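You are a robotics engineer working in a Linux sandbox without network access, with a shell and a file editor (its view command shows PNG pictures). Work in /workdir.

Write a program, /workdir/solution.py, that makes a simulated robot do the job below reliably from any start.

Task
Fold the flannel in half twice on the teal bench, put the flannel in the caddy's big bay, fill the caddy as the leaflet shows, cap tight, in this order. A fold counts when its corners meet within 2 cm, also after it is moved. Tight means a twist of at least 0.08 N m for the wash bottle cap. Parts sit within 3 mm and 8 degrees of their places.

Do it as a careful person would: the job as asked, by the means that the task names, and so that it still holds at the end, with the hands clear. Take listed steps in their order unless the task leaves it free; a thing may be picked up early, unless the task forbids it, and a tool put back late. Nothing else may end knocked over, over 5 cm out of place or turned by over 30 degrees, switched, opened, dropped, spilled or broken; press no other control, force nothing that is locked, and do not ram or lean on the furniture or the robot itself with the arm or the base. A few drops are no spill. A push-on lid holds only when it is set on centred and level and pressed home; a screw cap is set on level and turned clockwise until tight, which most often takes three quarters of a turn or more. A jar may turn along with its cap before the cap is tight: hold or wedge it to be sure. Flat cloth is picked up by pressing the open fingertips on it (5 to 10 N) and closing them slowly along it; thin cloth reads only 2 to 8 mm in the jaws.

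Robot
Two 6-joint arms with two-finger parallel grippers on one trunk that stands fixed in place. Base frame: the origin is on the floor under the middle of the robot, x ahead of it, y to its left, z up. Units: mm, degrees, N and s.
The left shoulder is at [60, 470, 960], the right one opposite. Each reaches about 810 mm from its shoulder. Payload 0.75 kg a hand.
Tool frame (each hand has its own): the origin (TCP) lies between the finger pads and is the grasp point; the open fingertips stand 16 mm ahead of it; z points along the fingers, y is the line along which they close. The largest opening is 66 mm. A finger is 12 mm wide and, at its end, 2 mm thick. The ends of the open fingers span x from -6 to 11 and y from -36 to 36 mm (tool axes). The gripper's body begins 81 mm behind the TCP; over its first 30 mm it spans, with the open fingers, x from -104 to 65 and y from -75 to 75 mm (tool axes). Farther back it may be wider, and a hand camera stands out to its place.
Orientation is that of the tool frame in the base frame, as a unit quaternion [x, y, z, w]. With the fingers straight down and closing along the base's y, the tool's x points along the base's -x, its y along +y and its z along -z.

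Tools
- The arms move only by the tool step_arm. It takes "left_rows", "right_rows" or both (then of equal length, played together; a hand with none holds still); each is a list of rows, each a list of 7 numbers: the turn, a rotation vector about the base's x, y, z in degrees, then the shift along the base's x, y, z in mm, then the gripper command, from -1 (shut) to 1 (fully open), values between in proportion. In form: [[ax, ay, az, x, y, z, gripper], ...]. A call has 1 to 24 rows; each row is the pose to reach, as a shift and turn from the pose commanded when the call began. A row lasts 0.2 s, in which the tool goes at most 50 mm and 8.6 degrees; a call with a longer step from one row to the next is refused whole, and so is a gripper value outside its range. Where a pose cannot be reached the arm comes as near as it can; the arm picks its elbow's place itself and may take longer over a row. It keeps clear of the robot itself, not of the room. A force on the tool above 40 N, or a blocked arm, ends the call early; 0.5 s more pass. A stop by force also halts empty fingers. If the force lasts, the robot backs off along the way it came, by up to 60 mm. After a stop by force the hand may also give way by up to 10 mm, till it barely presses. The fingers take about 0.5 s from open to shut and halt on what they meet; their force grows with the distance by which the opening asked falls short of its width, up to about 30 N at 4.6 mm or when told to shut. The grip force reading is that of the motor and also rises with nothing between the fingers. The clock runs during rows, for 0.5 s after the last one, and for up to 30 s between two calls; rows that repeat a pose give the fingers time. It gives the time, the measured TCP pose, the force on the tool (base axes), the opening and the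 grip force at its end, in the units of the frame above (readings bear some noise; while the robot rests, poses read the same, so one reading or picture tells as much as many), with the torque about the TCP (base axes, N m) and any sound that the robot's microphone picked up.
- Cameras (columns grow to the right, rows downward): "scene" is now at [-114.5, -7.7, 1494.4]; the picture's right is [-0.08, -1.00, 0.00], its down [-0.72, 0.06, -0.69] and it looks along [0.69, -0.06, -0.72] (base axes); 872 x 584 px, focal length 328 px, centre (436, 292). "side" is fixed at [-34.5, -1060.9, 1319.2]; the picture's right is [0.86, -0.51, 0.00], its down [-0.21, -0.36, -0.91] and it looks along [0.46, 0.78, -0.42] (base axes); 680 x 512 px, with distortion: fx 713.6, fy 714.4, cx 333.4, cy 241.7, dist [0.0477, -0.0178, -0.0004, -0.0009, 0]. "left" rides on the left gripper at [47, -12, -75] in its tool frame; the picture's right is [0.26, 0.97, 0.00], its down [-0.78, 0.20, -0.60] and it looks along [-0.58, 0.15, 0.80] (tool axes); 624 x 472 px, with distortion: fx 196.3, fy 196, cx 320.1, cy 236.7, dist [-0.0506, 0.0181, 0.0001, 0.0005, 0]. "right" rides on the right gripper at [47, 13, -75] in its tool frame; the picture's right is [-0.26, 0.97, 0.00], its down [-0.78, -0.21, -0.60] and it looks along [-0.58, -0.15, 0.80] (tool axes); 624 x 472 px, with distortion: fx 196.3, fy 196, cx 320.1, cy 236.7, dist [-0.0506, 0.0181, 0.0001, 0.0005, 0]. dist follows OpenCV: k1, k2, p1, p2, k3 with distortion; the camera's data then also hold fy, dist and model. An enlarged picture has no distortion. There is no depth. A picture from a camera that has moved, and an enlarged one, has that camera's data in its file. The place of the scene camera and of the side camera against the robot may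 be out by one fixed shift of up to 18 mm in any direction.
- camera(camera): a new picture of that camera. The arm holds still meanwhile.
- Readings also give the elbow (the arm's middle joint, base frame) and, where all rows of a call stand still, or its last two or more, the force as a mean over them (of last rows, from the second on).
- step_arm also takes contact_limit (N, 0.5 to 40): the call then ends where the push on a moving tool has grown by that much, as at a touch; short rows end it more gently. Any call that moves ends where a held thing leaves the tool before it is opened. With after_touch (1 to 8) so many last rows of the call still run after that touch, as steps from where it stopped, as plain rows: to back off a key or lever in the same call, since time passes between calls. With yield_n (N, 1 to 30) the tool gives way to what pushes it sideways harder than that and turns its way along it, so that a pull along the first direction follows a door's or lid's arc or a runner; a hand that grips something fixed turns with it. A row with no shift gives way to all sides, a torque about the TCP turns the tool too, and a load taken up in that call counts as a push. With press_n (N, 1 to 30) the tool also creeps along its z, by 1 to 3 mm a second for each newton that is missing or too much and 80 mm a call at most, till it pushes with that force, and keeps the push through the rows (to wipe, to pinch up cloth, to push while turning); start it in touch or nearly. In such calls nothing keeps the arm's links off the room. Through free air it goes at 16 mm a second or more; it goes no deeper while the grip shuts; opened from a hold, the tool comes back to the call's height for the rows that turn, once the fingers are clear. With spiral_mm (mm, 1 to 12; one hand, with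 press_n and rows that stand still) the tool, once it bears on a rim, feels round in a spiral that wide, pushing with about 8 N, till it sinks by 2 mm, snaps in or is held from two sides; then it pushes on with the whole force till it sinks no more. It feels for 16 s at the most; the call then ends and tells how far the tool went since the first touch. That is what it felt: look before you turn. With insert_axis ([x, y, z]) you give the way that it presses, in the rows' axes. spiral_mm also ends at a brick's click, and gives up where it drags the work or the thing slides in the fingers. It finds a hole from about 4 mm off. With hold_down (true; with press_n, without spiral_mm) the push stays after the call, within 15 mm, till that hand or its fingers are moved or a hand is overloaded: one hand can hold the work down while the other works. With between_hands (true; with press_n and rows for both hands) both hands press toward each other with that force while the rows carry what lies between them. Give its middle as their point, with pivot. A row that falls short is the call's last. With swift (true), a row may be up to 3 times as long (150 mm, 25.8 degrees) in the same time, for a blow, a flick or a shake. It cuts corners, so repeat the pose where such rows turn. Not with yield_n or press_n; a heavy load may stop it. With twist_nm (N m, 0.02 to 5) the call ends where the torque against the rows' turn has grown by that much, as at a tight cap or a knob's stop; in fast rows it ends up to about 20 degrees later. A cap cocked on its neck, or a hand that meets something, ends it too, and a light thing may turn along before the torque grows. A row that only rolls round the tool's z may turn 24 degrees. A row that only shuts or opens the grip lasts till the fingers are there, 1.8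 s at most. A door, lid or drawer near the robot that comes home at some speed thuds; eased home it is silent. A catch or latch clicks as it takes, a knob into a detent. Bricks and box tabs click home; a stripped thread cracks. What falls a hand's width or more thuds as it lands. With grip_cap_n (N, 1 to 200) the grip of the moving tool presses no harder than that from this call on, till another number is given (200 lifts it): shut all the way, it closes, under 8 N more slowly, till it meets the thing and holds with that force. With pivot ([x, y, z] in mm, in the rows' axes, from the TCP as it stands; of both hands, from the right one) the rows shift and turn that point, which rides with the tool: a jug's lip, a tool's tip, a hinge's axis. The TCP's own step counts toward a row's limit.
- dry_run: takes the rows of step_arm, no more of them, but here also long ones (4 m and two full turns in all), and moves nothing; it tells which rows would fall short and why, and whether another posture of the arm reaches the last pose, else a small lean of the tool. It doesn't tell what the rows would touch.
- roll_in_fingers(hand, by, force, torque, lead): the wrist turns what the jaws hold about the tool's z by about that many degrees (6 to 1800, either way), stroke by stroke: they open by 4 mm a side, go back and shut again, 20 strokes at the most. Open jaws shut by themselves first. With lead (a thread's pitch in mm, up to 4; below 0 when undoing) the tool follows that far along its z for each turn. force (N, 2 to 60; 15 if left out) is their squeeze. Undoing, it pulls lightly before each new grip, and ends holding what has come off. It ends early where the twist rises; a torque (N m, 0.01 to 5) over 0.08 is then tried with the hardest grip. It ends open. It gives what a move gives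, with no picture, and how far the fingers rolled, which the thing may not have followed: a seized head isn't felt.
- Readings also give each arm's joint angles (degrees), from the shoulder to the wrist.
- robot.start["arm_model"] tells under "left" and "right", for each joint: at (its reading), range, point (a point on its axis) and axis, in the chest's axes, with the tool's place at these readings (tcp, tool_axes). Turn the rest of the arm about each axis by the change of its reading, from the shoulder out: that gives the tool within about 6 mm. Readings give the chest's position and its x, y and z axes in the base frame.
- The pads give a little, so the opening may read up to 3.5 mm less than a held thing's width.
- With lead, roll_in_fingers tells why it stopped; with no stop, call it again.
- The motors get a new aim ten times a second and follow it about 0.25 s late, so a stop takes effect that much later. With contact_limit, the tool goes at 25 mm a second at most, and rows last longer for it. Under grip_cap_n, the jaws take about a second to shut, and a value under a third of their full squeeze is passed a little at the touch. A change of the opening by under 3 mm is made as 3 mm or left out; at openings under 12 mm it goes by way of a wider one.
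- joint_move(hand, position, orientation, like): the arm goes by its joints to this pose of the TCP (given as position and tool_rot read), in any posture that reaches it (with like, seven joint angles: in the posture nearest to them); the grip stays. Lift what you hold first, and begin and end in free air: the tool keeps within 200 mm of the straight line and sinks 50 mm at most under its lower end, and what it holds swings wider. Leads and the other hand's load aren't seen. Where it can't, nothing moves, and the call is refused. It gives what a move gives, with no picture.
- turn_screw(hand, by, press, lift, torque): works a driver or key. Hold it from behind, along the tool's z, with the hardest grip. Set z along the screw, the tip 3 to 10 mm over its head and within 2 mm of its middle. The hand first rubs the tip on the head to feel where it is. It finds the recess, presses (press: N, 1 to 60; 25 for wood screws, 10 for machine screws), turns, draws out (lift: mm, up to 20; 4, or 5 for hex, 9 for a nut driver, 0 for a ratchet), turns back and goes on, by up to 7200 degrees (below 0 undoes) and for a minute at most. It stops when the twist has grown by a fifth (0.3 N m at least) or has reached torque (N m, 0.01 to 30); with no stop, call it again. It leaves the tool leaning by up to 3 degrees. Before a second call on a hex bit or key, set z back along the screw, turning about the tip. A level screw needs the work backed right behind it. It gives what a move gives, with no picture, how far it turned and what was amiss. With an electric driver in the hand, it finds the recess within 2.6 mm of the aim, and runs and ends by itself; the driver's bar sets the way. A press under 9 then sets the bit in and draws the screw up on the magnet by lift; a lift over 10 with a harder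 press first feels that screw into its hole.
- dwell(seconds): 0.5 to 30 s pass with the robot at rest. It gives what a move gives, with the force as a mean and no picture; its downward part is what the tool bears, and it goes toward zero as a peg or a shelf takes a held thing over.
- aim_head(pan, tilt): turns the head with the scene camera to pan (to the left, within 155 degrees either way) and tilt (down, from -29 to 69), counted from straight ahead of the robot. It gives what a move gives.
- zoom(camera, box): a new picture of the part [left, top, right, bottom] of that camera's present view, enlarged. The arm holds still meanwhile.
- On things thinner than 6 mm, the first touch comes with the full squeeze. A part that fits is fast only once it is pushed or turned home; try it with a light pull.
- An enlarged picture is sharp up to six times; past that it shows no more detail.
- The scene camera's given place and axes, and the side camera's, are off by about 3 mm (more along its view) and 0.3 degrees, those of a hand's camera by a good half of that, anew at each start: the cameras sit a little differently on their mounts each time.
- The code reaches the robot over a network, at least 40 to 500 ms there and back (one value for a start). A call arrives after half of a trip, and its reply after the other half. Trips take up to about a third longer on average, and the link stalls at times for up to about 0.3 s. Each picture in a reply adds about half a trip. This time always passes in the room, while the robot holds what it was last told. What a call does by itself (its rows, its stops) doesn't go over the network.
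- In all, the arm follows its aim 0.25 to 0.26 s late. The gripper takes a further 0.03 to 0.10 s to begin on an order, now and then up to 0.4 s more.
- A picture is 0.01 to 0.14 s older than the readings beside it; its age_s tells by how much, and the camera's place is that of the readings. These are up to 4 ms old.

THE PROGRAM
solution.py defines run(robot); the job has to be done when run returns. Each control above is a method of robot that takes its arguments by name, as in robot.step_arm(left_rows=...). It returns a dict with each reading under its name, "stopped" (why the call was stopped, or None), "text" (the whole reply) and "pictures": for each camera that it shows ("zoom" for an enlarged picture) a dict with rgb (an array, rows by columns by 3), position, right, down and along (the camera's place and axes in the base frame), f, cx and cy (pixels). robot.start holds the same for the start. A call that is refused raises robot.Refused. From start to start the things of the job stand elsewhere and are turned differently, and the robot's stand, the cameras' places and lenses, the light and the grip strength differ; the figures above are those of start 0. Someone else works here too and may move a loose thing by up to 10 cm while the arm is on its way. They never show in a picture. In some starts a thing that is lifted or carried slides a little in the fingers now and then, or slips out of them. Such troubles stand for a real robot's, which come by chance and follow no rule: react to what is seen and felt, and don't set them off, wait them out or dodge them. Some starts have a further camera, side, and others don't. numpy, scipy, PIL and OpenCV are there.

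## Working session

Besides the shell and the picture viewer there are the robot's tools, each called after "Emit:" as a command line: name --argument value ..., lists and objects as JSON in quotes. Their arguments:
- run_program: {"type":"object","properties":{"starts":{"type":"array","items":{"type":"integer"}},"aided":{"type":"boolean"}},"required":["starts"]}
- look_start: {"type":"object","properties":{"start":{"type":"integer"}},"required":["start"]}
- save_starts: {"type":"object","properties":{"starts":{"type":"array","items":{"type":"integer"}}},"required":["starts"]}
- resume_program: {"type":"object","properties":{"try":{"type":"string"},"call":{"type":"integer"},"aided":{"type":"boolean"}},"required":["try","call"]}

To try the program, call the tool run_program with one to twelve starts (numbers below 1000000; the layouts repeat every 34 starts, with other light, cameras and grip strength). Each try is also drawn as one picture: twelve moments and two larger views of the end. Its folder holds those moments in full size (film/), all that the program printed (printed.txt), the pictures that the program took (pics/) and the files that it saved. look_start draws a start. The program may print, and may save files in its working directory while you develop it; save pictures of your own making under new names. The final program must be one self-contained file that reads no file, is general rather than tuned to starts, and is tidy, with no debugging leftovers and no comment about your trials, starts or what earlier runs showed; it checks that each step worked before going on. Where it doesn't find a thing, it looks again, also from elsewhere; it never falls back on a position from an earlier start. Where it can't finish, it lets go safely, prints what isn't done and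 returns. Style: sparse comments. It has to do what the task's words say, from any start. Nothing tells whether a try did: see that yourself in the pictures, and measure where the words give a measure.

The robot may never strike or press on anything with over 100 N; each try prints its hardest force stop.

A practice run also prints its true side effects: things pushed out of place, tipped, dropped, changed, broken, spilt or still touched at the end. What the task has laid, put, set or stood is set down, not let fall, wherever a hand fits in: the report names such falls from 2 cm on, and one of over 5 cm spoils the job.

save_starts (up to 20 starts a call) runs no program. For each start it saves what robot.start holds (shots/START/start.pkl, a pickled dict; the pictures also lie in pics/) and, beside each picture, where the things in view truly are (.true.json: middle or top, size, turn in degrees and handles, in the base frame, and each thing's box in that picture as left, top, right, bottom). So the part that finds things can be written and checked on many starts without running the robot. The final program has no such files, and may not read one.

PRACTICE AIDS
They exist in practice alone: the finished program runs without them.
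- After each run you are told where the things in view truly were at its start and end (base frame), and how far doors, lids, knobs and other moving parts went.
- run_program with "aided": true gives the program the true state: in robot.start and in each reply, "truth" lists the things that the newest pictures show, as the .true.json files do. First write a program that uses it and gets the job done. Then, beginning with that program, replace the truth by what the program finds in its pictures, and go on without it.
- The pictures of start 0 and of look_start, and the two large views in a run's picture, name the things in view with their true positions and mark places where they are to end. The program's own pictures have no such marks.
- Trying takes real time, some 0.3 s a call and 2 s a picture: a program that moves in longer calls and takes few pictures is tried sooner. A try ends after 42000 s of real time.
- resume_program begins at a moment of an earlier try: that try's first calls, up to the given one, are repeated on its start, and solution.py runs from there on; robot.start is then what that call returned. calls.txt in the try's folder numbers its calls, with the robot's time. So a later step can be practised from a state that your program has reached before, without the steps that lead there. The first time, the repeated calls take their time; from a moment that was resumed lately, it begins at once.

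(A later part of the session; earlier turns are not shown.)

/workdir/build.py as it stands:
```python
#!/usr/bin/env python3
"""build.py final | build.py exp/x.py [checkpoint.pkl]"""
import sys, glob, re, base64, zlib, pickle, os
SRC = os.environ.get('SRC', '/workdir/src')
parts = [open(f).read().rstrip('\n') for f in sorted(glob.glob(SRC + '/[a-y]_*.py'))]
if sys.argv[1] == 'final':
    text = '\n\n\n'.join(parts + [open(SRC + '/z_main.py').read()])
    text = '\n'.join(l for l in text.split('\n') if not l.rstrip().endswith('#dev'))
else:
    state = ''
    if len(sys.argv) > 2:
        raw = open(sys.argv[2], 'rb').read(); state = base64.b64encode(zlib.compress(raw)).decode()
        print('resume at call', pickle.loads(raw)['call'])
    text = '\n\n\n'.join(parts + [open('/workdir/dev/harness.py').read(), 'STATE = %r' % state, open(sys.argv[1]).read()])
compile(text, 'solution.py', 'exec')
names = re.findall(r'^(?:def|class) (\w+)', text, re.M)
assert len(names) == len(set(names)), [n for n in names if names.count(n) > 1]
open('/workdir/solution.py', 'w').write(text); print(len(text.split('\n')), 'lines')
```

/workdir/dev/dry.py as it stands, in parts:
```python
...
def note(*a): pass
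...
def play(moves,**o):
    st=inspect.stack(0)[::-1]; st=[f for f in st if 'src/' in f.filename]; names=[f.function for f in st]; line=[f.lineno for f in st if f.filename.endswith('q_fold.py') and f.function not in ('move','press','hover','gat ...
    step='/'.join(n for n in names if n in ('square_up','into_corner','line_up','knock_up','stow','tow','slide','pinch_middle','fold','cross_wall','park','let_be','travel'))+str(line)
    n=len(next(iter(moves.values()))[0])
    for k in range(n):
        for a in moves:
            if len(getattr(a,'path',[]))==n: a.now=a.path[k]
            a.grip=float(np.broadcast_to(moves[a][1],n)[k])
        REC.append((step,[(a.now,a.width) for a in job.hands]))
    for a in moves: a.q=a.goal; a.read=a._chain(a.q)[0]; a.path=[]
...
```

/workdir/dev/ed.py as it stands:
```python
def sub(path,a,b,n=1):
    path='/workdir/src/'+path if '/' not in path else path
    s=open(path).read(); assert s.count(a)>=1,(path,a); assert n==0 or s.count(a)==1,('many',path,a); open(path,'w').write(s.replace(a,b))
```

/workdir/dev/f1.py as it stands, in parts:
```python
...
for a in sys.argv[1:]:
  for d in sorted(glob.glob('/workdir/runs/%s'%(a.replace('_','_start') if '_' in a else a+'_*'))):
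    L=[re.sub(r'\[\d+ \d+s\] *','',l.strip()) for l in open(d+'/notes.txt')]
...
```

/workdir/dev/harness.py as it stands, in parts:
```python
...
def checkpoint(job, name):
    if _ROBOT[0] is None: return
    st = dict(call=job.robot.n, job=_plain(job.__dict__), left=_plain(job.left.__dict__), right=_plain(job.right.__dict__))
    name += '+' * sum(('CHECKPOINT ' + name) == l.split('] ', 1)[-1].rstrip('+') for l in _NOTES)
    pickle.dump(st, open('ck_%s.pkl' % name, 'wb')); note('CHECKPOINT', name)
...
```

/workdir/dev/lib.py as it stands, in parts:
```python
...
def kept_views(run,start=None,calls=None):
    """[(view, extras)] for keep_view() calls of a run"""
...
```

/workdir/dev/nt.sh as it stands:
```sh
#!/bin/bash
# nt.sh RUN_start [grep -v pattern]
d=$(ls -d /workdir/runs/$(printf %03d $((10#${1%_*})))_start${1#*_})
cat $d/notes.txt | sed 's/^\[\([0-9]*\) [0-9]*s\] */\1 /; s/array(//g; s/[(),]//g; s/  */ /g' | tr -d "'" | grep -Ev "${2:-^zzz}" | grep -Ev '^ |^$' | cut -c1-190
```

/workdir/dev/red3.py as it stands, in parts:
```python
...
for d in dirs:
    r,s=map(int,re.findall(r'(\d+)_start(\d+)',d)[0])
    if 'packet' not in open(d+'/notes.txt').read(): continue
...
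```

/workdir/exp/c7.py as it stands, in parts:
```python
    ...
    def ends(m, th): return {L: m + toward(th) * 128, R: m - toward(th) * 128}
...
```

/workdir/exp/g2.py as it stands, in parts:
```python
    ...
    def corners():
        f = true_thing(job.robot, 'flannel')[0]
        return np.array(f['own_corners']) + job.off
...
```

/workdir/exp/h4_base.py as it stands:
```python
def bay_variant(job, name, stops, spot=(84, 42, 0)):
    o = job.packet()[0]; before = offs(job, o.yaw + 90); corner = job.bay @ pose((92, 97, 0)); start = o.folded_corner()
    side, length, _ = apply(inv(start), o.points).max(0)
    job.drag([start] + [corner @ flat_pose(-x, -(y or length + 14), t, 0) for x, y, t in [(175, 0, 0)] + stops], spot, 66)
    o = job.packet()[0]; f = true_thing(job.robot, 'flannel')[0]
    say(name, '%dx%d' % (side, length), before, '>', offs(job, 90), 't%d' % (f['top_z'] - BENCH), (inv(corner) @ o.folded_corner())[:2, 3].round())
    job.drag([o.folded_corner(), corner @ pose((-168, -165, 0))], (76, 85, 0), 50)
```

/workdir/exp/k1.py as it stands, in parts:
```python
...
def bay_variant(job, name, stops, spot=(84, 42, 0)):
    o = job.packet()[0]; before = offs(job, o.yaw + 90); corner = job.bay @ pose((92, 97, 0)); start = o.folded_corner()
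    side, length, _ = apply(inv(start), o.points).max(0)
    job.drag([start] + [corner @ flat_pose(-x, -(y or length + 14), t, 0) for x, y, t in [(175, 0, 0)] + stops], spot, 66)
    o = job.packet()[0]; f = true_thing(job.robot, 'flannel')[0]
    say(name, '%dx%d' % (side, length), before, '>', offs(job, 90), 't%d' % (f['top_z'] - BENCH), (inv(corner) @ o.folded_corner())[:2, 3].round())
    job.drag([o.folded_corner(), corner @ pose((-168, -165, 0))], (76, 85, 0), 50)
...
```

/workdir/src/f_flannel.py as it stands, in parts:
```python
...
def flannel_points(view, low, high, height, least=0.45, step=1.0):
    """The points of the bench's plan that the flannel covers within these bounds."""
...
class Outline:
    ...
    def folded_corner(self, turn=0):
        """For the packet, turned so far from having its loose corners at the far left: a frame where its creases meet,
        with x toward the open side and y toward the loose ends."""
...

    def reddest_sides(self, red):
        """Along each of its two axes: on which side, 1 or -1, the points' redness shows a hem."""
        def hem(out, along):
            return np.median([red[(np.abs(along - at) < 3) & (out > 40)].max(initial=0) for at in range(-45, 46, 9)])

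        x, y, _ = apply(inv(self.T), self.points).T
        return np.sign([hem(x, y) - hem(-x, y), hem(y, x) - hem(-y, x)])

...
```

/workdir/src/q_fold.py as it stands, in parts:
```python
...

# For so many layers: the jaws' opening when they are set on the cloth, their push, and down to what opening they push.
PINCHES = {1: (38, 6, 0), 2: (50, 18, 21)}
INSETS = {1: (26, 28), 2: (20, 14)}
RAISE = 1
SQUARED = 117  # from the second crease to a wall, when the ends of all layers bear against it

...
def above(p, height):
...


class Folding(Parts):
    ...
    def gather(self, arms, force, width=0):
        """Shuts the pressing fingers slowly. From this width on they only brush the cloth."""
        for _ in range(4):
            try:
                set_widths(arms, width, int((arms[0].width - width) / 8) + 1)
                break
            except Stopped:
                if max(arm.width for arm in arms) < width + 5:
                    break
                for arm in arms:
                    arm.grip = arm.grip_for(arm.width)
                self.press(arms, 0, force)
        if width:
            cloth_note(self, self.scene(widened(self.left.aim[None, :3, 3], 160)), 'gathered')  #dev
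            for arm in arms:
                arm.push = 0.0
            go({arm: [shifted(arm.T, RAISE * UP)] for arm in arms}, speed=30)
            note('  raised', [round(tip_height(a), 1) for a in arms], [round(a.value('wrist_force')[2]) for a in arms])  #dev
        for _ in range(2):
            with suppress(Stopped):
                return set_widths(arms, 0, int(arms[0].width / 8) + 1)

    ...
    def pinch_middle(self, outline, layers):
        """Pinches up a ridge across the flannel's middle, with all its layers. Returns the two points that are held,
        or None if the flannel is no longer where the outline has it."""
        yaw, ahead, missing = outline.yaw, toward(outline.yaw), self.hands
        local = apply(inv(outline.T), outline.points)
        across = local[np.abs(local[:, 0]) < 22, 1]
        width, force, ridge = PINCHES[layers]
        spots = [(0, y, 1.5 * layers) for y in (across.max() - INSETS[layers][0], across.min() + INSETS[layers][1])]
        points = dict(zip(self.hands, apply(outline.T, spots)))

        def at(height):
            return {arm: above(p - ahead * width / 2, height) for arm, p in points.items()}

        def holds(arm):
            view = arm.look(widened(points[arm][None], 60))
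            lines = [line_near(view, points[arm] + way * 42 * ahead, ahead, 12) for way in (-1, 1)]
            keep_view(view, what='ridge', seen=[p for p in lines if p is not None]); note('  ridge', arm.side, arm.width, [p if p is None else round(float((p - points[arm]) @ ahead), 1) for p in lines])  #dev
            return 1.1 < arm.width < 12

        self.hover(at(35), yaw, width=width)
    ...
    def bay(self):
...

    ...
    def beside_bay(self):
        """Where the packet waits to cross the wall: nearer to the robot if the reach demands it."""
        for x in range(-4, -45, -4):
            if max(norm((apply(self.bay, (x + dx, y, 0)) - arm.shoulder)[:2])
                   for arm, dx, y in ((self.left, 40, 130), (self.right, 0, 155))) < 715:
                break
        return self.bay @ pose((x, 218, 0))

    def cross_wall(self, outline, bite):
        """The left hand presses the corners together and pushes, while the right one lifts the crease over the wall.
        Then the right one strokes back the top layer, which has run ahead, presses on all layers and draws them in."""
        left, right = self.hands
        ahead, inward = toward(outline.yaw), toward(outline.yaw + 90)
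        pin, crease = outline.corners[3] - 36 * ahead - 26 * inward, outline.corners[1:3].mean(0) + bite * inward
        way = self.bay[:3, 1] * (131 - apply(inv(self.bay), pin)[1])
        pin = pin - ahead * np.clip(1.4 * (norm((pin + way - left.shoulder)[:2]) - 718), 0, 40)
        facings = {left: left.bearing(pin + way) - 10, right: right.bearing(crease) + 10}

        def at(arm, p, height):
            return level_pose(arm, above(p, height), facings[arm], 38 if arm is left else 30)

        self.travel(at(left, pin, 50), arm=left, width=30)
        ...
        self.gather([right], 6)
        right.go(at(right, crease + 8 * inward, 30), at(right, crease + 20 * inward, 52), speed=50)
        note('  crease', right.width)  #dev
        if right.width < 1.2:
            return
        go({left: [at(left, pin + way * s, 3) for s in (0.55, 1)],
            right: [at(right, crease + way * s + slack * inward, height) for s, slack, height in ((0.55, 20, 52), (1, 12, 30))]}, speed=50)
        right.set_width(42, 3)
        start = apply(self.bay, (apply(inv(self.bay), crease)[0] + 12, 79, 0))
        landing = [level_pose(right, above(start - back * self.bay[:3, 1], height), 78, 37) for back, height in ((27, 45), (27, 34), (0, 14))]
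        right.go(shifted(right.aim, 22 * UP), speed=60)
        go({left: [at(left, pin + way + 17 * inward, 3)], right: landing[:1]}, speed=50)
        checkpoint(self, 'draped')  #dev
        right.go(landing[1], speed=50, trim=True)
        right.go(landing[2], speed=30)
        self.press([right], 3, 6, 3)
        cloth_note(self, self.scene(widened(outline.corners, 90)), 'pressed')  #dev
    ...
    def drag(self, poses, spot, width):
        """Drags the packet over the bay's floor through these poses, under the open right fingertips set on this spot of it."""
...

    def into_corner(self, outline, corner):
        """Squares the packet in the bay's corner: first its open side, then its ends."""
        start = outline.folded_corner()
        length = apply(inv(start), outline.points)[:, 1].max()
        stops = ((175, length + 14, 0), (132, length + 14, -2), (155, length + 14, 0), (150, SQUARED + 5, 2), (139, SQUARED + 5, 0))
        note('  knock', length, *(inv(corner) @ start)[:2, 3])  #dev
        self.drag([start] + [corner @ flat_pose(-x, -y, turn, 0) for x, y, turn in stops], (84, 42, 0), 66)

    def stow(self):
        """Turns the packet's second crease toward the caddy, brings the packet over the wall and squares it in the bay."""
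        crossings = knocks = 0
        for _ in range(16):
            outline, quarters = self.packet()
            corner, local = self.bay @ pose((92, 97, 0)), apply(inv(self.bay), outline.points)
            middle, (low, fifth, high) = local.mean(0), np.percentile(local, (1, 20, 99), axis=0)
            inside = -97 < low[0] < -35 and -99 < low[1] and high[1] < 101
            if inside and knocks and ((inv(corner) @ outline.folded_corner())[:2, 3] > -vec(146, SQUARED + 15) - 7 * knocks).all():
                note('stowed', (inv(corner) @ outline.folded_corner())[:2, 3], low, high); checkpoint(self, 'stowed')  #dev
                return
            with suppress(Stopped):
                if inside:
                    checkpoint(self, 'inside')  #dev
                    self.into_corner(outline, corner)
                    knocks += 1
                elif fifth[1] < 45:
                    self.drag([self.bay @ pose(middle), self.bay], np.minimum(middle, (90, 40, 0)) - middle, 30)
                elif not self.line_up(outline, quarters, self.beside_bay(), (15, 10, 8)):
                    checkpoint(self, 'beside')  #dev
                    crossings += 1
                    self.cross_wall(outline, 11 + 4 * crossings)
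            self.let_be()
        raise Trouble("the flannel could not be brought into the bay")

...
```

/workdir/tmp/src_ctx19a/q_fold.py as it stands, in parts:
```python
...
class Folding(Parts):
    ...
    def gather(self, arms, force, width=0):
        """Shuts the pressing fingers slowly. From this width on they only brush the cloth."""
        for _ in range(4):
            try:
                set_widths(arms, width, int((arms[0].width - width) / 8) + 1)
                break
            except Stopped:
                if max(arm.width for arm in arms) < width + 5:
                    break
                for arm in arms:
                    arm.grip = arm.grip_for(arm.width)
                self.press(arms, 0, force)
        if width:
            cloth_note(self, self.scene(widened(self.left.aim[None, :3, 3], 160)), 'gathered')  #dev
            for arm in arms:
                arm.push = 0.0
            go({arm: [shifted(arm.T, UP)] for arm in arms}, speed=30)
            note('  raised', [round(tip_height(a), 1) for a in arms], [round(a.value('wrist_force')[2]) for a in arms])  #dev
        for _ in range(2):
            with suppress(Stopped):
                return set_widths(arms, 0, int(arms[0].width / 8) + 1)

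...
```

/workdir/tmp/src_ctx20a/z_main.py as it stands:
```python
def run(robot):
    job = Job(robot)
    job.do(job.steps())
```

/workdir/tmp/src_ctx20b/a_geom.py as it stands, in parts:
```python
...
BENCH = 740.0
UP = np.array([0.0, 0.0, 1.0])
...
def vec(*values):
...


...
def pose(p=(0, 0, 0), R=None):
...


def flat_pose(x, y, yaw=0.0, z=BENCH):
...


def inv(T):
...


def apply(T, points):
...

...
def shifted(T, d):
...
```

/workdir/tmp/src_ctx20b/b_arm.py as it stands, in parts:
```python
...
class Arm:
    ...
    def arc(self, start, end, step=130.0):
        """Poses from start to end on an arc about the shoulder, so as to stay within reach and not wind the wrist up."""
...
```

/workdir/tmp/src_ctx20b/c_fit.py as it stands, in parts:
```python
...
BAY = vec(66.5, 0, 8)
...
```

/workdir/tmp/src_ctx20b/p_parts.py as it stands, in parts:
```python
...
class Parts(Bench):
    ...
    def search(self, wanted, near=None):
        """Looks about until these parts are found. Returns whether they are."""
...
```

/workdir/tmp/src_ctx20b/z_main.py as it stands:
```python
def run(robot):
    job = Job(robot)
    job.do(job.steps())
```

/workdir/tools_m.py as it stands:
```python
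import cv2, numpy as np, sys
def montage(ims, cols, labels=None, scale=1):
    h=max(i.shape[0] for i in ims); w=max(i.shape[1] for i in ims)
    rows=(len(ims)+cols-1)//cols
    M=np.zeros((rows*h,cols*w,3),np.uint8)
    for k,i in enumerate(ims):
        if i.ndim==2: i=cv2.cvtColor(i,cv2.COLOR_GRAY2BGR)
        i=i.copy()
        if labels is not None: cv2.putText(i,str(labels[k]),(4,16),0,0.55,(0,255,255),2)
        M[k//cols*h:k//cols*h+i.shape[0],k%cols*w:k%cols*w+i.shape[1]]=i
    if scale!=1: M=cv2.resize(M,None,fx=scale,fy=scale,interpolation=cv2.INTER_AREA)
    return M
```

```bash
cd /workdir/dev; grep -n -A12 "^def hand_pose\|^def facing_of" ../src/*.py | cut -d- -f3- | head -24; sed -n 1,60p harness.py | grep -n -A14 "def checkpoint\|def load_ck\|def restore" | head -50; python3 - <<'E'
import pickle
L=pickle.load(open('/workdir/runs/162_start7/log.pkl','rb'))
print(type(L),len(L),[type(x) for x in L[310]])
for c in L:
    if c[0] in (311,313,315,317,320,326): print(c[0],c[-1].get('right_joint angles'),c[-1].get('right_tool_rot'),[k for k in c[-1] if 'reach' in k],[v for k,v in c[-1].items() if 'reach' in k])
E
```

```text
../src/a_geom.py:119:def hand_pose(p, facing, lean=0.0, lean_to=None):
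    """Fingers down with the camera looking toward facing; the tips lean out toward lean_to."""
    R = rot(UP * facing * DEG) @ np.diag([-1.0, 1.0, -1.0])
    way = toward(facing if lean_to is None else lean_to)
    return pose(p, rot(np.cross(way, UP) * lean * DEG) @ R)


../src/a_geom.py:126:def facing_of(T):
    return heading(np.cross(T[:3, 1], UP))


class View:
    """A picture with its camera."""

    def __init__(self, picture):
        self.rgb = np.asarray(picture["rgb"])
        axes = np.column_stack([picture["right"], picture["down"], picture["along"]])
        self.T = self.told = pose(picture["position"], square_up(axes))
        self.f = vec(picture["f"], picture.get("fy", picture["f"]))
        self.c = vec(picture["cx"], picture["cy"]) - 0.5
39:def checkpoint(job, name):
40-    if _ROBOT[0] is None: return
41-    st = dict(call=job.robot.n, job=_plain(job.__dict__), left=_plain(job.left.__dict__), right=_plain(job.right.__dict__))
42-    name += '+' * sum(('CHECKPOINT ' + name) == l.split('] ', 1)[-1].rstrip('+') for l in _NOTES)
43-    pickle.dump(st, open('ck_%s.pkl' % name, 'wb')); note('CHECKPOINT', name)
44:def restore(robot, st):
45-    job = Job.__new__(Job); arms = {side: Arm.__new__(Arm) for side in ('left', 'right')}
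46-    def back(o):
47-        if type(o) is tuple and len(o) > 1 and isinstance(o[0], str):
48-            if o[0] == '__arm__': return arms[o[1]]
49-            if o[0] == '__view__':
50-                v = View.__new__(View); v.__dict__.update(o[1]); v.hidden = np.zeros(v.size[::-1].astype(int), bool); return v
51-            if o[0] == '__obj__':
52-                c = globals()[o[1]]; v = c.__new__(c); v.__dict__.update(back(o[2])); return v
53-        if isinstance(o, dict): return {k: back(v) for k, v in o.items()}
54-        if type(o) in (list, tuple): return type(o)(back(v) for v in o)
55-        return o
56-    for side, a in arms.items(): a.adrift = False; a.push = 0.0; a.__dict__.update(back(st[side])); a.robot = robot; a.limits[2, 0] = 19 * DEG
57-    job.__dict__.update(back(st['job'])); job.robot = robot
58-    job.__dict__.setdefault('area', job.caddy[:3, 3].copy())
<class 'list'> 336 [<class 'int'>, <class 'str'>, <class 'dict'>, <class 'dict'>]
311 [16.5, 36.4, 0.0, 108.7, -18.6, 69.9, -17.5] [-0.37, 0.871, -0.125, -0.298] [] []
313 [73.8, 27.6, 0.0, 120.4, -78.9, 50.3, 140.0] [0.016, 0.9, 0.004, 0.436] [] []
315 [76.3, 32.4, 0.0, 121.4, -87.6, 57.3, 152.5] [0.023, 0.866, 0.014, 0.5] [] []
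317 [76.7, 34.9, 0.0, 120.7, -88.9, 57.6, 155.2] [0.023, 0.864, 0.018, 0.503] ['right hand out of reach, approached as far as the arm can'] ["row 2 (row 2: the arm would meet the robot's body; short by 6.0 mm and 0.0 degrees)"]
320 [28.9, 22.2, 0.0, 146.1, -175.3, 40.6, 175.3] [-0.221, 0.87, 0.082, 0.432] [] []
326 [23.5, 2.5, 0.0, 142.6, -174.7, 7.6, 174.7] [-0.188, 0.913, 0.068, 0.355] ['right hand out of reach, approached as far as the arm can'] ['row 5 (row 5: joint 4, 6 at its end (1 is at the shoulder); short by 16.0 mm and 7.0 degrees)']
```

```bash
cd /workdir/runs; python3 - <<'E'
import glob,re
seen=set()
for d in sorted(glob.glob('*_start*')):
    try: L=open(d+'/notes.txt').read().split('\n')
    except: continue
    part=None;g=None;out=[];n=0
    for l in L:
        m=re.match(r'\[(\d+) \d+s\] *(.*)',l)
        if not m: continue
        c,t=int(m[1]),m[2]
        if t.startswith('pick '): part=t.split()[1]; n+=1
        if t.startswith('gripped'): g=c
        if part and t.startswith('STOP ') and 'left the tool' in t: out.append('SLIP %s +%d %s'%(part,c-(g or 0),re.findall(r'row \d+',t)))
        if part and t.startswith('stock') and part in t:
            z=float(t.replace(']',' ').split()[-1])
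            if z<0.7: out.append('%s:%.0f'%(part,z))
    if n>=4 or out: print(d,n,*dict.fromkeys(out),end=' | ')
E
```

```text
031_start9 8 | 035_start14 8 | 035_start5 7 | 036_start1 7 | 036_start2 8 | 036_start24 7 | 036_start3 8 | 036_start33 5 | 036_start4 7 | 036_start6 1 SLIP weight +2 ['row 4'] | 036_start7 4 SLIP adapter +2 ['row 4'] | 037_start3 6 | 039_start3 6 | 040_start33 8 | 040_start6 7 | 040_start7 8 SLIP velvet +2 ['row 8'] | 058_start5 9 | 058_start7 8 SLIP bottle +2 ['row 7'] bottle:-0 | 060_start7 6 | 083_start39 7 | 083_start47 7 | 083_start63 8 | 102_start73 9 | 103_start36 8 | 103_start40 8 SLIP weight +2 ['row 4'] | 103_start41 8 | 103_start48 7 | 103_start73 9 | 104_start107 9 | 104_start35 24 SLIP velvet +2 ['row 6'] SLIP velvet +2 ['row 1'] SLIP velvet +2 ['row 4'] | 104_start37 7 | 104_start42 7 | 104_start50 8 | 104_start58 7 | 104_start59 7 | 104_start61 8 SLIP weight +2 ['row 4'] | 104_start62 8 SLIP adapter +2 ['row 4'] | 104_start75 7 | 104_start81 8 | 104_start82 7 | 162_start12 9 SLIP adapter +2 ['row 6'] | 162_start14 7 | 162_start27 6 SLIP velvet +2 ['row 20'] | 162_start4 8 | 162_start7 6 stylus:-0 stylus:0 | 162_start8 8 | 162_start9 7 | 
```

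```bash
cd /workdir/dev; grep -n -A12 "def kept_views" lib.py; cat > fin.py <<'E'
# fin.py RUN.. : in-bay looks: near edge / nose as seen, true gaps of the corners from the bay's corner
from lib import *
import re,ast
for a in sys.argv[1:]:
  for d in sorted(glob.glob('/workdir/runs/%s'%(a.replace('_','_start') if '_' in a else a+'_*'))):
    t=open(d+'/notes.txt').read(); r,s=re.findall(r'(\d+)_start(\d+)',d)[0]
    for n,name in re.findall(r'\[(\d+) \d+s\] CHECKPOINT (inside\+*|stowed)\n',t)[:5]:
        st=pickle.load(open(d+'/ck_%s.pkl'%name,'rb')); C=st['job']['caddy']; bay=C@pose(above(BAY,0)); corner=bay@pose((92,97,0))
        P=np.array(ast.literal_eval(re.search(r'\[%s \d+s\] +TRUE packet (\[\[.*\]\])'%n,t)[1]),float)
        for v,k in kept_views(int(r),int(s),[int(n)]):
            v.hidden[:]=False
            pts=flannel_points(v,bay[:3,3]+vec(-300,-115,0),bay[:3,3]+vec(135,450,0),12,.65); x,y,_=apply(inv(corner),pts).T
            print(r,s,name,'near %.0f nose %.0f far %.0f left %.0f'%(x[abs(y+35)<8].min(initial=0),y[abs(x+35)<8].min(initial=0),x[abs(y+15)<8].max(initial=-99),y[abs(x+25)<12].max(initial=-99)),(apply(inv(corner),P+UP*BENCH)[[0,3,2,1]]-(0,0,9)).round().astype(int).tolist())
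E
python3 fin.py 156 162_4 162_8 162_12 162_14 162_7 162_9 162_27 | tr -d ' ' | sed 's/\],\[/ /g'
```

```text
31:def kept_views(run,start=None,calls=None):
32-    """[(view, extras)] for keep_view() calls of a run"""
33-    d=run_dir(run,start); pics={}
34-    for f in glob.glob(d+'/pics/*.png'):
35-        j=json.load(open(f[:-4]+'.json')); pics[f]=j
36-    out=[]
37-    for f in sorted(glob.glob(d+'/view_*.pkl')):
38-        if calls is not None and int(f[-7:-4]) not in calls: continue
39-        k=pickle.load(open(f,'rb')); v=View.__new__(View); v.__dict__.update(k.pop('view')[1])
40-        if 'jpg' in v.__dict__:
41-            import zlib
42-            v.rgb=cv2.imdecode(v.__dict__.pop('jpg'),1); v.hidden=np.unpackbits(np.frombuffer(zlib.decompress(v.hidden),np.uint8))[:v.rgb[...,0].size].reshape(v.rgb.shape[:2])>0
43-        if 'rgb' not in v.__dict__:
1561insidenear-146nose-169far-22left-22[[0,-36,0 -10,-25,0 -20,-23,1 -13,-27,2]]
1561inside+near-142nose-138far7left0[[0,-5,0 -5,-2,0 -15,-1,1 -10,-1,6]]
1561stowednear-141nose-137far5left0[[0,-6,0 0,-1,0 -11,-1,2 -5,-1,4]]
15613insidenear-163nose-173far-25left-10[[-13,-37,0 -30,-27,0 -27,-10,0 -25,-19,1]]
15613inside+near-170nose-169far-29left-10[[-23,-36,0 -36,-26,0 -33,-8,0 -30,-15,1]]
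15613stowednear-143nose-127far12left0[[-1,-16,3 -7,-15,0 -2,0,0 -2,0,2]]
1562insidenear-167nose-151far-17left5[[-12,-2,0 -29,4,20 -42,3,22 -34,-9,12]]
1562inside+near-148nose-140far4left-0[[0,-4,0 -5,-2,0 -20,-1,1 -7,-6,14]]
1562stowednear-142nose-138far7left-0[[0,-6,0 -1,-2,0 -16,-1,0 -2,-6,12]]
15628insidenear-175nose-164far-21left-15[[-26,-38,0 -42,-24,0 -19,-18,0 -19,-21,1]]
15628inside+near-149nose-139far8left-1[[0,-5,0 -15,-2,0 -2,-2,0 0,-5,2]]
15628stowednear-147nose-133far6left-1[[0,-9,0 -8,-2,0 0,-2,0 0,-4,2]]
1563insidenear-169nose-169far-33left-20[[-16,-28,0 -35,-22,0 -30,-21,1 -20,-27,1]]
1563stowednear-142nose-134far10left-0[[0,-10,0 -7,-1,0 -5,-1,1 0,-3,5]]
1565insidenear-174nose-168far-99left-24[[0,-55,0 -15,-37,3 -23,-27,0 -22,-26,1]]
1565stowednear-137nose-131far11left-1[[-1,-21,0 -3,-5,5 -5,-2,0 -5,-1,1]]
1624insidenear-161nose-185far-99left-32[[-13,-46,0 -20,-31,0 -13,-34,1 -12,-36,2]]
1624stowednear-150nose-124far13left0[[-8,-2,0 -17,-1,0 -9,-1,2 -9,0,4]]
1628insidenear-151nose-176far-99left-26[[0,-47,0 -12,-27,0 -16,-27,2 -16,-28,3]]
1628stowednear-148nose-135far5left-1[[-3,-10,0 -6,-1,0 -10,0,2 -11,0,4]]
16212insidenear-152nose-190far-91left-27[[-3,-58,0 -13,-49,1 -16,-28,0 -15,-34,2]]
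16212inside+near-162nose-120far6left-7[[-13,-3,0 -23,-2,0 -29,-1,0 -27,-1,4]]
16212stowednear-155nose-116far13left-8[[-6,-3,0 -16,-3,0 -21,-1,0 -20,-1,3]]
16214insidenear-176nose-135far-23left-8[[-19,-10,0 -42,-1,6 -47,-2,6 -42,-10,6]]
16214inside+near-165nose-133far-11left-1[[-11,-1,0 -30,-1,0 -36,-1,3 -34,-1,12]]
16214stowednear-159nose-135far-3left-1[[-7,-1,0 -24,-1,0 -29,-1,2 -28,-1,10]]
1627insidenear-150nose-174far4left-14[[-1,-37,4 -6,-29,4 0,-27,18 4,-39,18]]
1627stowednear-152nose-129far9left5[[-8,-1,0 -17,-1,0 -9,-1,3 -9,8,19]]
1629insidenear-177nose-158far-20left-7[[-27,-18,0 -39,-16,1 -24,-8,0 -18,-23,3]]
1629stowednear-153nose-131far14left5[[-6,-1,0 -18,-2,1 -3,-1,2 1,5,17]]
16227insidenear-176nose-152far-27left1[[-30,0,5 -54,-2,2 -41,3,18 -34,-12,8]]
16227stowednear-156nose-129far3left0[[-9,-2,0 -32,0,0 -19,0,1 -13,2,18]]
```

```bash
cd /workdir
cat > /tmp/v.py <<'E'
def experiment(self):
    bay_variant(self, 'g', [(132, 0, -2), (141, 0, -1), (141, 108, 2), (137, 120, 0)], (80, 42, 0))
    bay_variant(self, 'h', [(132, 0, -2), (146, 0, -1), (146, 112, 2), (146, 134, 0), (128, 134, -2), (138, 118, 1)], (78, 42, 0))
E
cat exp/h3_base.py exp/h4_base.py /tmp/v.py > exp/k1.py && ./build.py exp/k1.py runs/156_start5/ck_inside.pkl
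```

```text
resume at call 230
2298 lines
```

Emit:
resume_program --try "156_start5" --call 230 --aided true

```text
start 5: the program ran to its end; ended at 551 s after 38 calls; force stops 0; side effects: none; picture: runs/163_start5/film.png
truly, at the start (base frame, mm): flannel middle [511.0, 173.0, 741.0], its own corners [[325.0, 294.0, 741.0], [388.0, -1.0, 741.0], [686.0, 56.0, 741.0], [624.0, 352.0, 743.0]], 100% lying open; teal bench top [670.0, -20.0, 740.0], turned -90.0 degrees; caddy's big bay top [601.0, -170.0, 748.0], turned -90.0 degrees; velvet record brush middle [376.0, -417.0, 758.0], turned 109.0 degrees; record wash bottle middle [774.0, -379.0, 780.0], turned -127.0 degrees; record weight middle [617.0, -405.0, 758.0], turned -59.0 degrees; spindle adapter middle [705.0, -390.0, 749.0], turned -115.0 degrees; spindle adapter middle [484.0, -492.0, 749.0], turned -58.0 degrees; stylus brush middle [503.0, -429.0, 760.0], turned -48.0 degrees; wash bottle cap middle [541.0, -359.0, 749.0], turned -131.0 degrees; record care caddy middle [535.0, -170.0, 761.0], turned -90.0 degrees
truly, at the end (base frame, mm): flannel middle [588.0, -169.0, 752.0], its own corners [[662.0, -114.0, 749.0], [653.0, -89.0, 750.0], [651.0, -91.0, 749.0], [651.0, -97.0, 749.0]], 27% lying open; teal bench top [670.0, -20.0, 740.0], turned -90.0 degrees; caddy's big bay top [601.0, -170.0, 748.0], turned -90.0 degrees; velvet record brush middle [376.0, -417.0, 758.0], turned 109.0 degrees; record wash bottle middle [774.0, -379.0, 780.0], turned -127.0 degrees; record weight middle [617.0, -405.0, 758.0], turned -59.0 degrees; spindle adapter middle [705.0, -390.0, 749.0], turned -115.0 degrees; spindle adapter middle [484.0, -492.0, 749.0],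 turned -58.0 degrees; stylus brush middle [503.0, -429.0, 760.0], turned -48.0 degrees; wash bottle cap middle [541.0, -359.0, 749.0], turned -131.0 degrees; record care caddy middle [535.0, -170.0, 761.0], turned -90.0 degrees; brush stand middle [645.0, -335.0, 749.0], turned -180.0 degrees; leaflet middle [878.0, -114.0, 873.0], turned -89.0 degrees
g 156x146 18,15 28,23 29,22 m36 > 10,1 12,2 13,0 m13 t31 [-125. -130.]
h 140x145 13,3 23,4 25,3 m25 > 2,8 3,9 4,7 m9 t33 [-142. -129.]
```

```bash
cd /workdir/dev; python3 - <<'E'
import pickle,numpy as np
L=pickle.load(open('/workdir/runs/162_start0/log.pkl','rb'))
print([k for k in L[300][-1]][:30])
E
./nt.sh 162_0 'press|tips|TRUE' | awk '$1>250 && $1<425' | cut -c1-150; sed -n '/def follow_caddy/,/^$/p' ../src/m_bench.py
```

```text
['stopped', 'text', '4.93 times; it has an f, cx and cy of its own', 'truth', 'pictures']
251 follow 0.95 932 [ 0.01 0. 0.11 -0.04 0.02 0. ]
251 packet [[-76.0 305.0] [-73.0 147.0] [60.0 142.0] [62.0 268.0]] [183.21 161.19] -4.64 45.00
251 CHECKPOINT beside
260 crease 1.80
264 CHECKPOINT draped
277 follow 0.91 864 [ -1.5 -12.68 0.02 -0.03 0. -3.02]
277 packet [[-115.0 182.0] [-47.0 71.0] [72.0 137.0] [5.0 224.0]] [155.32 175.92] 25.69 45.00
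285 slid [left [-13.3 -0.3 9.1] right [ -7.2 -12.4 9.1]]
297 follow 0.34 338 [11.39 15.82 -0.02 -0.11 0. 3.18]
300 survey 0.70 0.85 916 [437.39 -20.07 740.13] [-0.02 0.01 -0.08]
300 packet [[-127.0 149.0] [-80.0 54.0] [74.0 118.0] [2.0 186.0]] [168.66 161.66] 26.26 45.00
306 slid [left [ 6.4 -3. -1.9] right [-1.5 -7.9 11.2]]
318 follow 0.35 348 [-7.37 20.71 -0.56 -0.13 -0.06 4.5 ]
321 survey 0.71 0.88 931 [425.01 57.63 740.04] [-0.03 0.02 4.56]
321 packet [[-133.0 150.0] [-82.0 57.0] [62.0 104.0] [6.0 192.0]] [154.71 164.05] 27.53 45.00
326 slid [left [ 6.1 -0.7 -4.6] right [ 3.9 -1.2 7.2]]
338 follow 0.54 510 [-18.24 18.08 -1.01 -0.08 -0.1 1.54]
341 survey 0.71 0.90 882 [404.35 92.05 739.94] [-0.01 -0. 6.16]
341 packet [[-82.0 233.0] [-123.0 113.0] [48.0 104.0] [39.0 198.0]] [190.89 145.05] -2.35 45.00
349 slid [left [ 5.5 -0.6 -3. ] right [-0.1 -4.4 9.1]]
361 follow 0.96 822 [ 0.03 -0.03 -0.16 0.03 -0. 0.03]
361 packet [[-108.0 251.0] [-137.0 123.0] [28.0 106.0] [10.0 231.0]] [181.18 156.5 ] 0.96 45.00
369 slid [left [ 5.5 -1.8 -1.2] right [-1.4 -6.6 6.9]]
381 follow 0.96 850 [-0.12 -0.34 -0.15 0.01 -0. 0.02]
381 packet [[-106.0 270.0] [-130.0 125.0] [27.0 106.0] [8.0 273.0]] [172.23 170.63] 4.13 45.00
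389 slid [left [-0.9 -0.3 -0.6] right [ -1.4 -10. 9.3]]
401 follow 0.96 873 [-0.11 -0.08 -0.2 0.02 -0.01 0.04]
401 packet [[-98.0 293.0] [-131.0 132.0] [24.0 105.0] [12.0 292.0]] [172.29 193.29] 1.58 45.00
408 slid [left [ 6.2 -0.5 -3.9] right [0. 1.2 4.9]]
420 follow 0.95 878 [-0.16 -0.12 -0.07 0.04 0. 0.04]
420 packet [[-94.0 305.0] [-131.0 134.0] [23.0 105.0] [14.0 302.0]] [173.28 197.57] 0.81 45.00
420 CHECKPOINT beside+
    def follow_caddy(self, view):
        """Brings the caddy's place up to date from a scene view, or else looks for it anew."""
        fit = fit_caddy(view, self.caddy, np.diag(vec(4, 4, 1, 0.2 * DEG, 0.2 * DEG, 1.5 * DEG) ** 2))
        note('follow', fit.share, fit.count, gap(fit.T, self.caddy) / vec(1, 1, 1, DEG, DEG, DEG))  #dev
        if fit.share < 0.55:
            return self.find_caddy()
        self.caddy = flat_pose(*fit.T[:2, 3], heading(fit.T[:3, 0]))
```

```bash
cd /workdir/dev && cp -r ../src ../tmp/src_ctx21a && cat > /tmp/e.py <<'E'
from ed import sub
f='q_fold.py'
sub(f, '''# For so many layers: the jaws' opening when they are set on the cloth, their push, and down to what opening they push.
PINCHES = {1: (38, 6, 0), 2: (50, 18, 21)}
INSETS = {1: (26, 28), 2: (20, 14)}
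RAISE = 1
''', '''# For so many layers: the jaws' opening when they are set on the cloth, their push, and down to what opening they push.
PINCHES = {1: (38, 6, 0), 2: (50, 18, 21)}
''')
sub(f, "shifted(arm.T, RAISE * UP)", "shifted(arm.T, UP)")
sub(f, "(across.max() - INSETS[layers][0], across.min() + INSETS[layers][1])", "(across.max() - 24, across.min() + 27)")
sub(f, "            return 1.1 < arm.width < 12\n", "            return 2.5 < arm.width < 8.7 if layers > 1 and arm is self.left else 1.1 < arm.width < 12\n")
sub(f, "outline.corners[1:3].mean(0) + bite * inward", "outline.corners[1:3].mean(0) + 8 * ahead + bite * inward")
sub(f, "crease)[0] + 12, 79, 0))", "crease)[0] + 6, 79, 0))")
sub(f, "(self.right, 0, 155))) < 715", "(self.right, 6, 155))) < 715")
sub(f, '''    def into_corner(self, outline, corner):
        """Squares the packet in the bay's corner: first its open side, then its ends."""
        start = outline.folded_corner()
        length = apply(inv(start), outline.points)[:, 1].max()
        stops = ((175, length + 14, 0), (132, length + 14, -2), (155, length + 14, 0), (150, SQUARED + 5, 2), (139, SQUARED + 5, 0))
        note('  knock', length, *(inv(corner) @ start)[:2, 3])  #dev
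        self.drag([start] + [corner @ flat_pose(-x, -y, turn, 0) for x, y, turn in stops], (84, 42, 0), 66)
''', '''    def into_corner(self, outline, corner, row):
        """Squares the packet in the bay's corner, held this far from its second crease: by turns its open side and its ends."""
        start = outline.folded_corner()
        free = apply(inv(start), outline.points)[:, 1].max() + 14
        stops = ((172, free, 0), (132, free, -2), (146, free, -1), (146, 111, 2), (146, 132, 0), (128, 132, -2), (137, SQUARED, 1))
        note('  knock', free - 14, *(inv(corner) @ start)[:2, 3])  #dev
        self.drag([start] + [corner @ flat_pose(-x, -y, turn, 0) for x, y, turn in stops], (78, row, 0), 66)
''')
sub(f, '''            middle, (low, fifth, high) = local.mean(0), np.percentile(local, (1, 20, 99), axis=0)
            inside = -97 < low[0] < -35 and -99 < low[1] and high[1] < 101
            if inside and knocks and ((inv(corner) @ outline.folded_corner())[:2, 3] > -vec(146, SQUARED + 15) - 7 * knocks).all():
                note('stowed', (inv(corner) @ outline.folded_corner())[:2, 3], low, high); checkpoint(self, 'stowed')  #dev
                return
''', '''            middle, (low, high), over = local.mean(0), np.percentile(local, (1, 99), axis=0), local[local[:, 1] < 85]
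            inside = -97 < low[0] < -25 and -99 < low[1] and high[1] < 101
            if inside and knocks and (outline.creases_from(corner) < vec(146, 136) + 3 * knocks).all():
                note('stowed', outline.creases_from(corner), low, high); checkpoint(self, 'stowed')  #dev
                return
''')
sub(f, "self.into_corner(outline, corner)", "self.into_corner(outline, corner, 42 + 16 * (knocks % 2))")
sub(f, '''                elif fifth[1] < 45:
                    self.drag([self.bay @ pose(middle), self.bay], np.minimum(middle, (90, 40, 0)) - middle, 30)
''', '''                elif len(over) > 1500:
                    self.drag([self.bay @ pose(middle), self.bay], over.mean(0) - middle, 30)
                elif crossings > 3:
                    break
''')
sub(f, "11 + 4 * crossings", "9 + 4 * crossings")
sub('f_flannel.py', '''    def reddest_sides(self, red):''', '''    def creases_from(self, corner):
        """For the packet with its loose corners at this frame: how far back along its x and y the creases lie."""
        x, y, _ = -apply(inv(corner), self.points).T
        return vec(x[np.abs(y - y.min() - 35) < 8].max(), y[np.abs(x - x.min() - 42) < 8].max())

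    def reddest_sides(self, red):''')
E
python3 - < /tmp/e.py; cd .. && ./build.py exp/f8.py && cd dev && python3 dry.py 2>&1 | tail -20 | cut -c1-220
```

```text
2274 lines
Traceback (most recent call last):
  File "/workdir/dev/dry.py", line 53, in <module>
    REC.clear(); job.fold_twice(); job.stow()
                 ~~~~~~~~~~~~~~^^
  File "/workdir/src/q_fold.py", line 236, in fold_twice
    self.next_move(outline, 1)
    ~~~~~~~~~~~~~~^^^^^^^^^^^^
  File "/workdir/src/q_fold.py", line 225, in next_move
    self.fold(outline, layers)
    ~~~~~~~~~^^^^^^^^^^^^^^^^^
  File "/workdir/dev/dry.py", line 40, in fold
    s.state=rect(flat_pose(tip[0]-89,tip[1]-INSETS[layers][1]+o.half[1]),76,o.half[1]); s.quarters=3
                                            ^^^^^^
NameError: name 'INSETS' is not defined
```

```bash
cd /workdir/dev && sed -i 's/INSETS\[layers\]\[1\]/27/' dry.py && python3 dry.py 2>&1 | tail -20 | cut -c1-260
```

```text
Traceback (most recent call last):
  File "/workdir/dev/dry.py", line 53, in <module>
    REC.clear(); job.fold_twice(); job.stow()
                                   ~~~~~~~~^^
  File "/workdir/src/q_fold.py", line 410, in stow
    self.into_corner(outline, corner, 42 + 16 * (knocks % 2))
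    ~~~~~~~~~~~~~~~~^^^^^^^^^^^^^^^^^^^^^^^^^^^^^^^^^^^^^^^^^
TypeError: Dry.into_corner() takes 3 positional arguments but 4 were given
```

```bash
cd /workdir/dev && grep -n "into_corner" dry.py
```

```text
14:    step='/'.join(n for n in names if n in ('square_up','into_corner','line_up','knock_up','stow','tow','slide','pinch_middle','fold','cross_wall','park','let_be','travel'))+str(line)
43:    def into_corner(s,o,c): Job.into_corner(s,o,c); s.state=rect(c@pose((-73,-64,0)),73,64)
```

```bash
cd /workdir/dev && sed -i 's/def into_corner(s,o,c): Job.into_corner(s,o,c)/def into_corner(s,o,c,r): Job.into_corner(s,o,c,r)/' dry.py && python3 dry.py 2>&1 | tail -20 | cut -c1-330
```

```text
     square_up/knock_up[309] {'Rcaddy': 3}
     square_up/knock_up[311] {'Rcaddy': 3}
     stow/line_up/slide[112] {'Rcaddy': 5}
     stow/line_up/slide[113] {'Rcaddy': 1}
     stow/cross_wall[372] {'Rcaddy': 4}
     stow/cross_wall[374] {'Rcaddy': 4}
     stow/cross_wall[376] {'Rcaddy': 3}
     stow/into_corner[286] {'Rcaddy': 3}
     stow/into_corner[384] {'Rcaddy': 3}
27 [485.0, -120.0]
     square_up/line_up/slide[113] {'Rcaddy': 1}
     square_up/knock_up[309] {'Rcaddy': 3}
     square_up/knock_up[311] {'Rcaddy': 3}
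     stow/line_up/slide[113] {'Rcaddy': 1}
     stow/cross_wall[356] {'Rcaddy': 5}
     stow/cross_wall[372] {'Rcaddy': 4}
     stow/cross_wall[374] {'Rcaddy': 4}
     stow/cross_wall[376] {'Rcaddy': 3}
     stow/into_corner[286] {'Rcaddy': 3}
     stow/into_corner[384] {'Rcaddy': 3}
```

```bash
cd /workdir/dev && python3 dry.py 2>&1 | grep -vE "\{'Rcaddy': [1-9]\}" | cut -c1-200
```

```text
0 [435.0, -70.0]
1 [435.0, -20.0]
     slide[113] {'Rcaddy': -2, 'Rlow': 13}
     square_up/line_up/slide[115] {'hh': 6}
     stow/line_up/slide[113] {'Rcaddy': -2}
     stow/line_up/slide[115] {'hh': 6, 'Rcaddy': 5}
     stow/cross_wall[356] {'Rcaddy': 0}
     stow/cross_wall[357] {'Rcaddy': 0}
2 [435.0, -120.0]
3 [485.0, -70.0]
5 [535.0, -170.0]
     stow/cross_wall[374] {'hh': 4, 'Rcaddy': 4}
7 [385.0, -70.0]
8 [485.0, -170.0]
14 [435.0, -170.0]
27 [485.0, -120.0]
```

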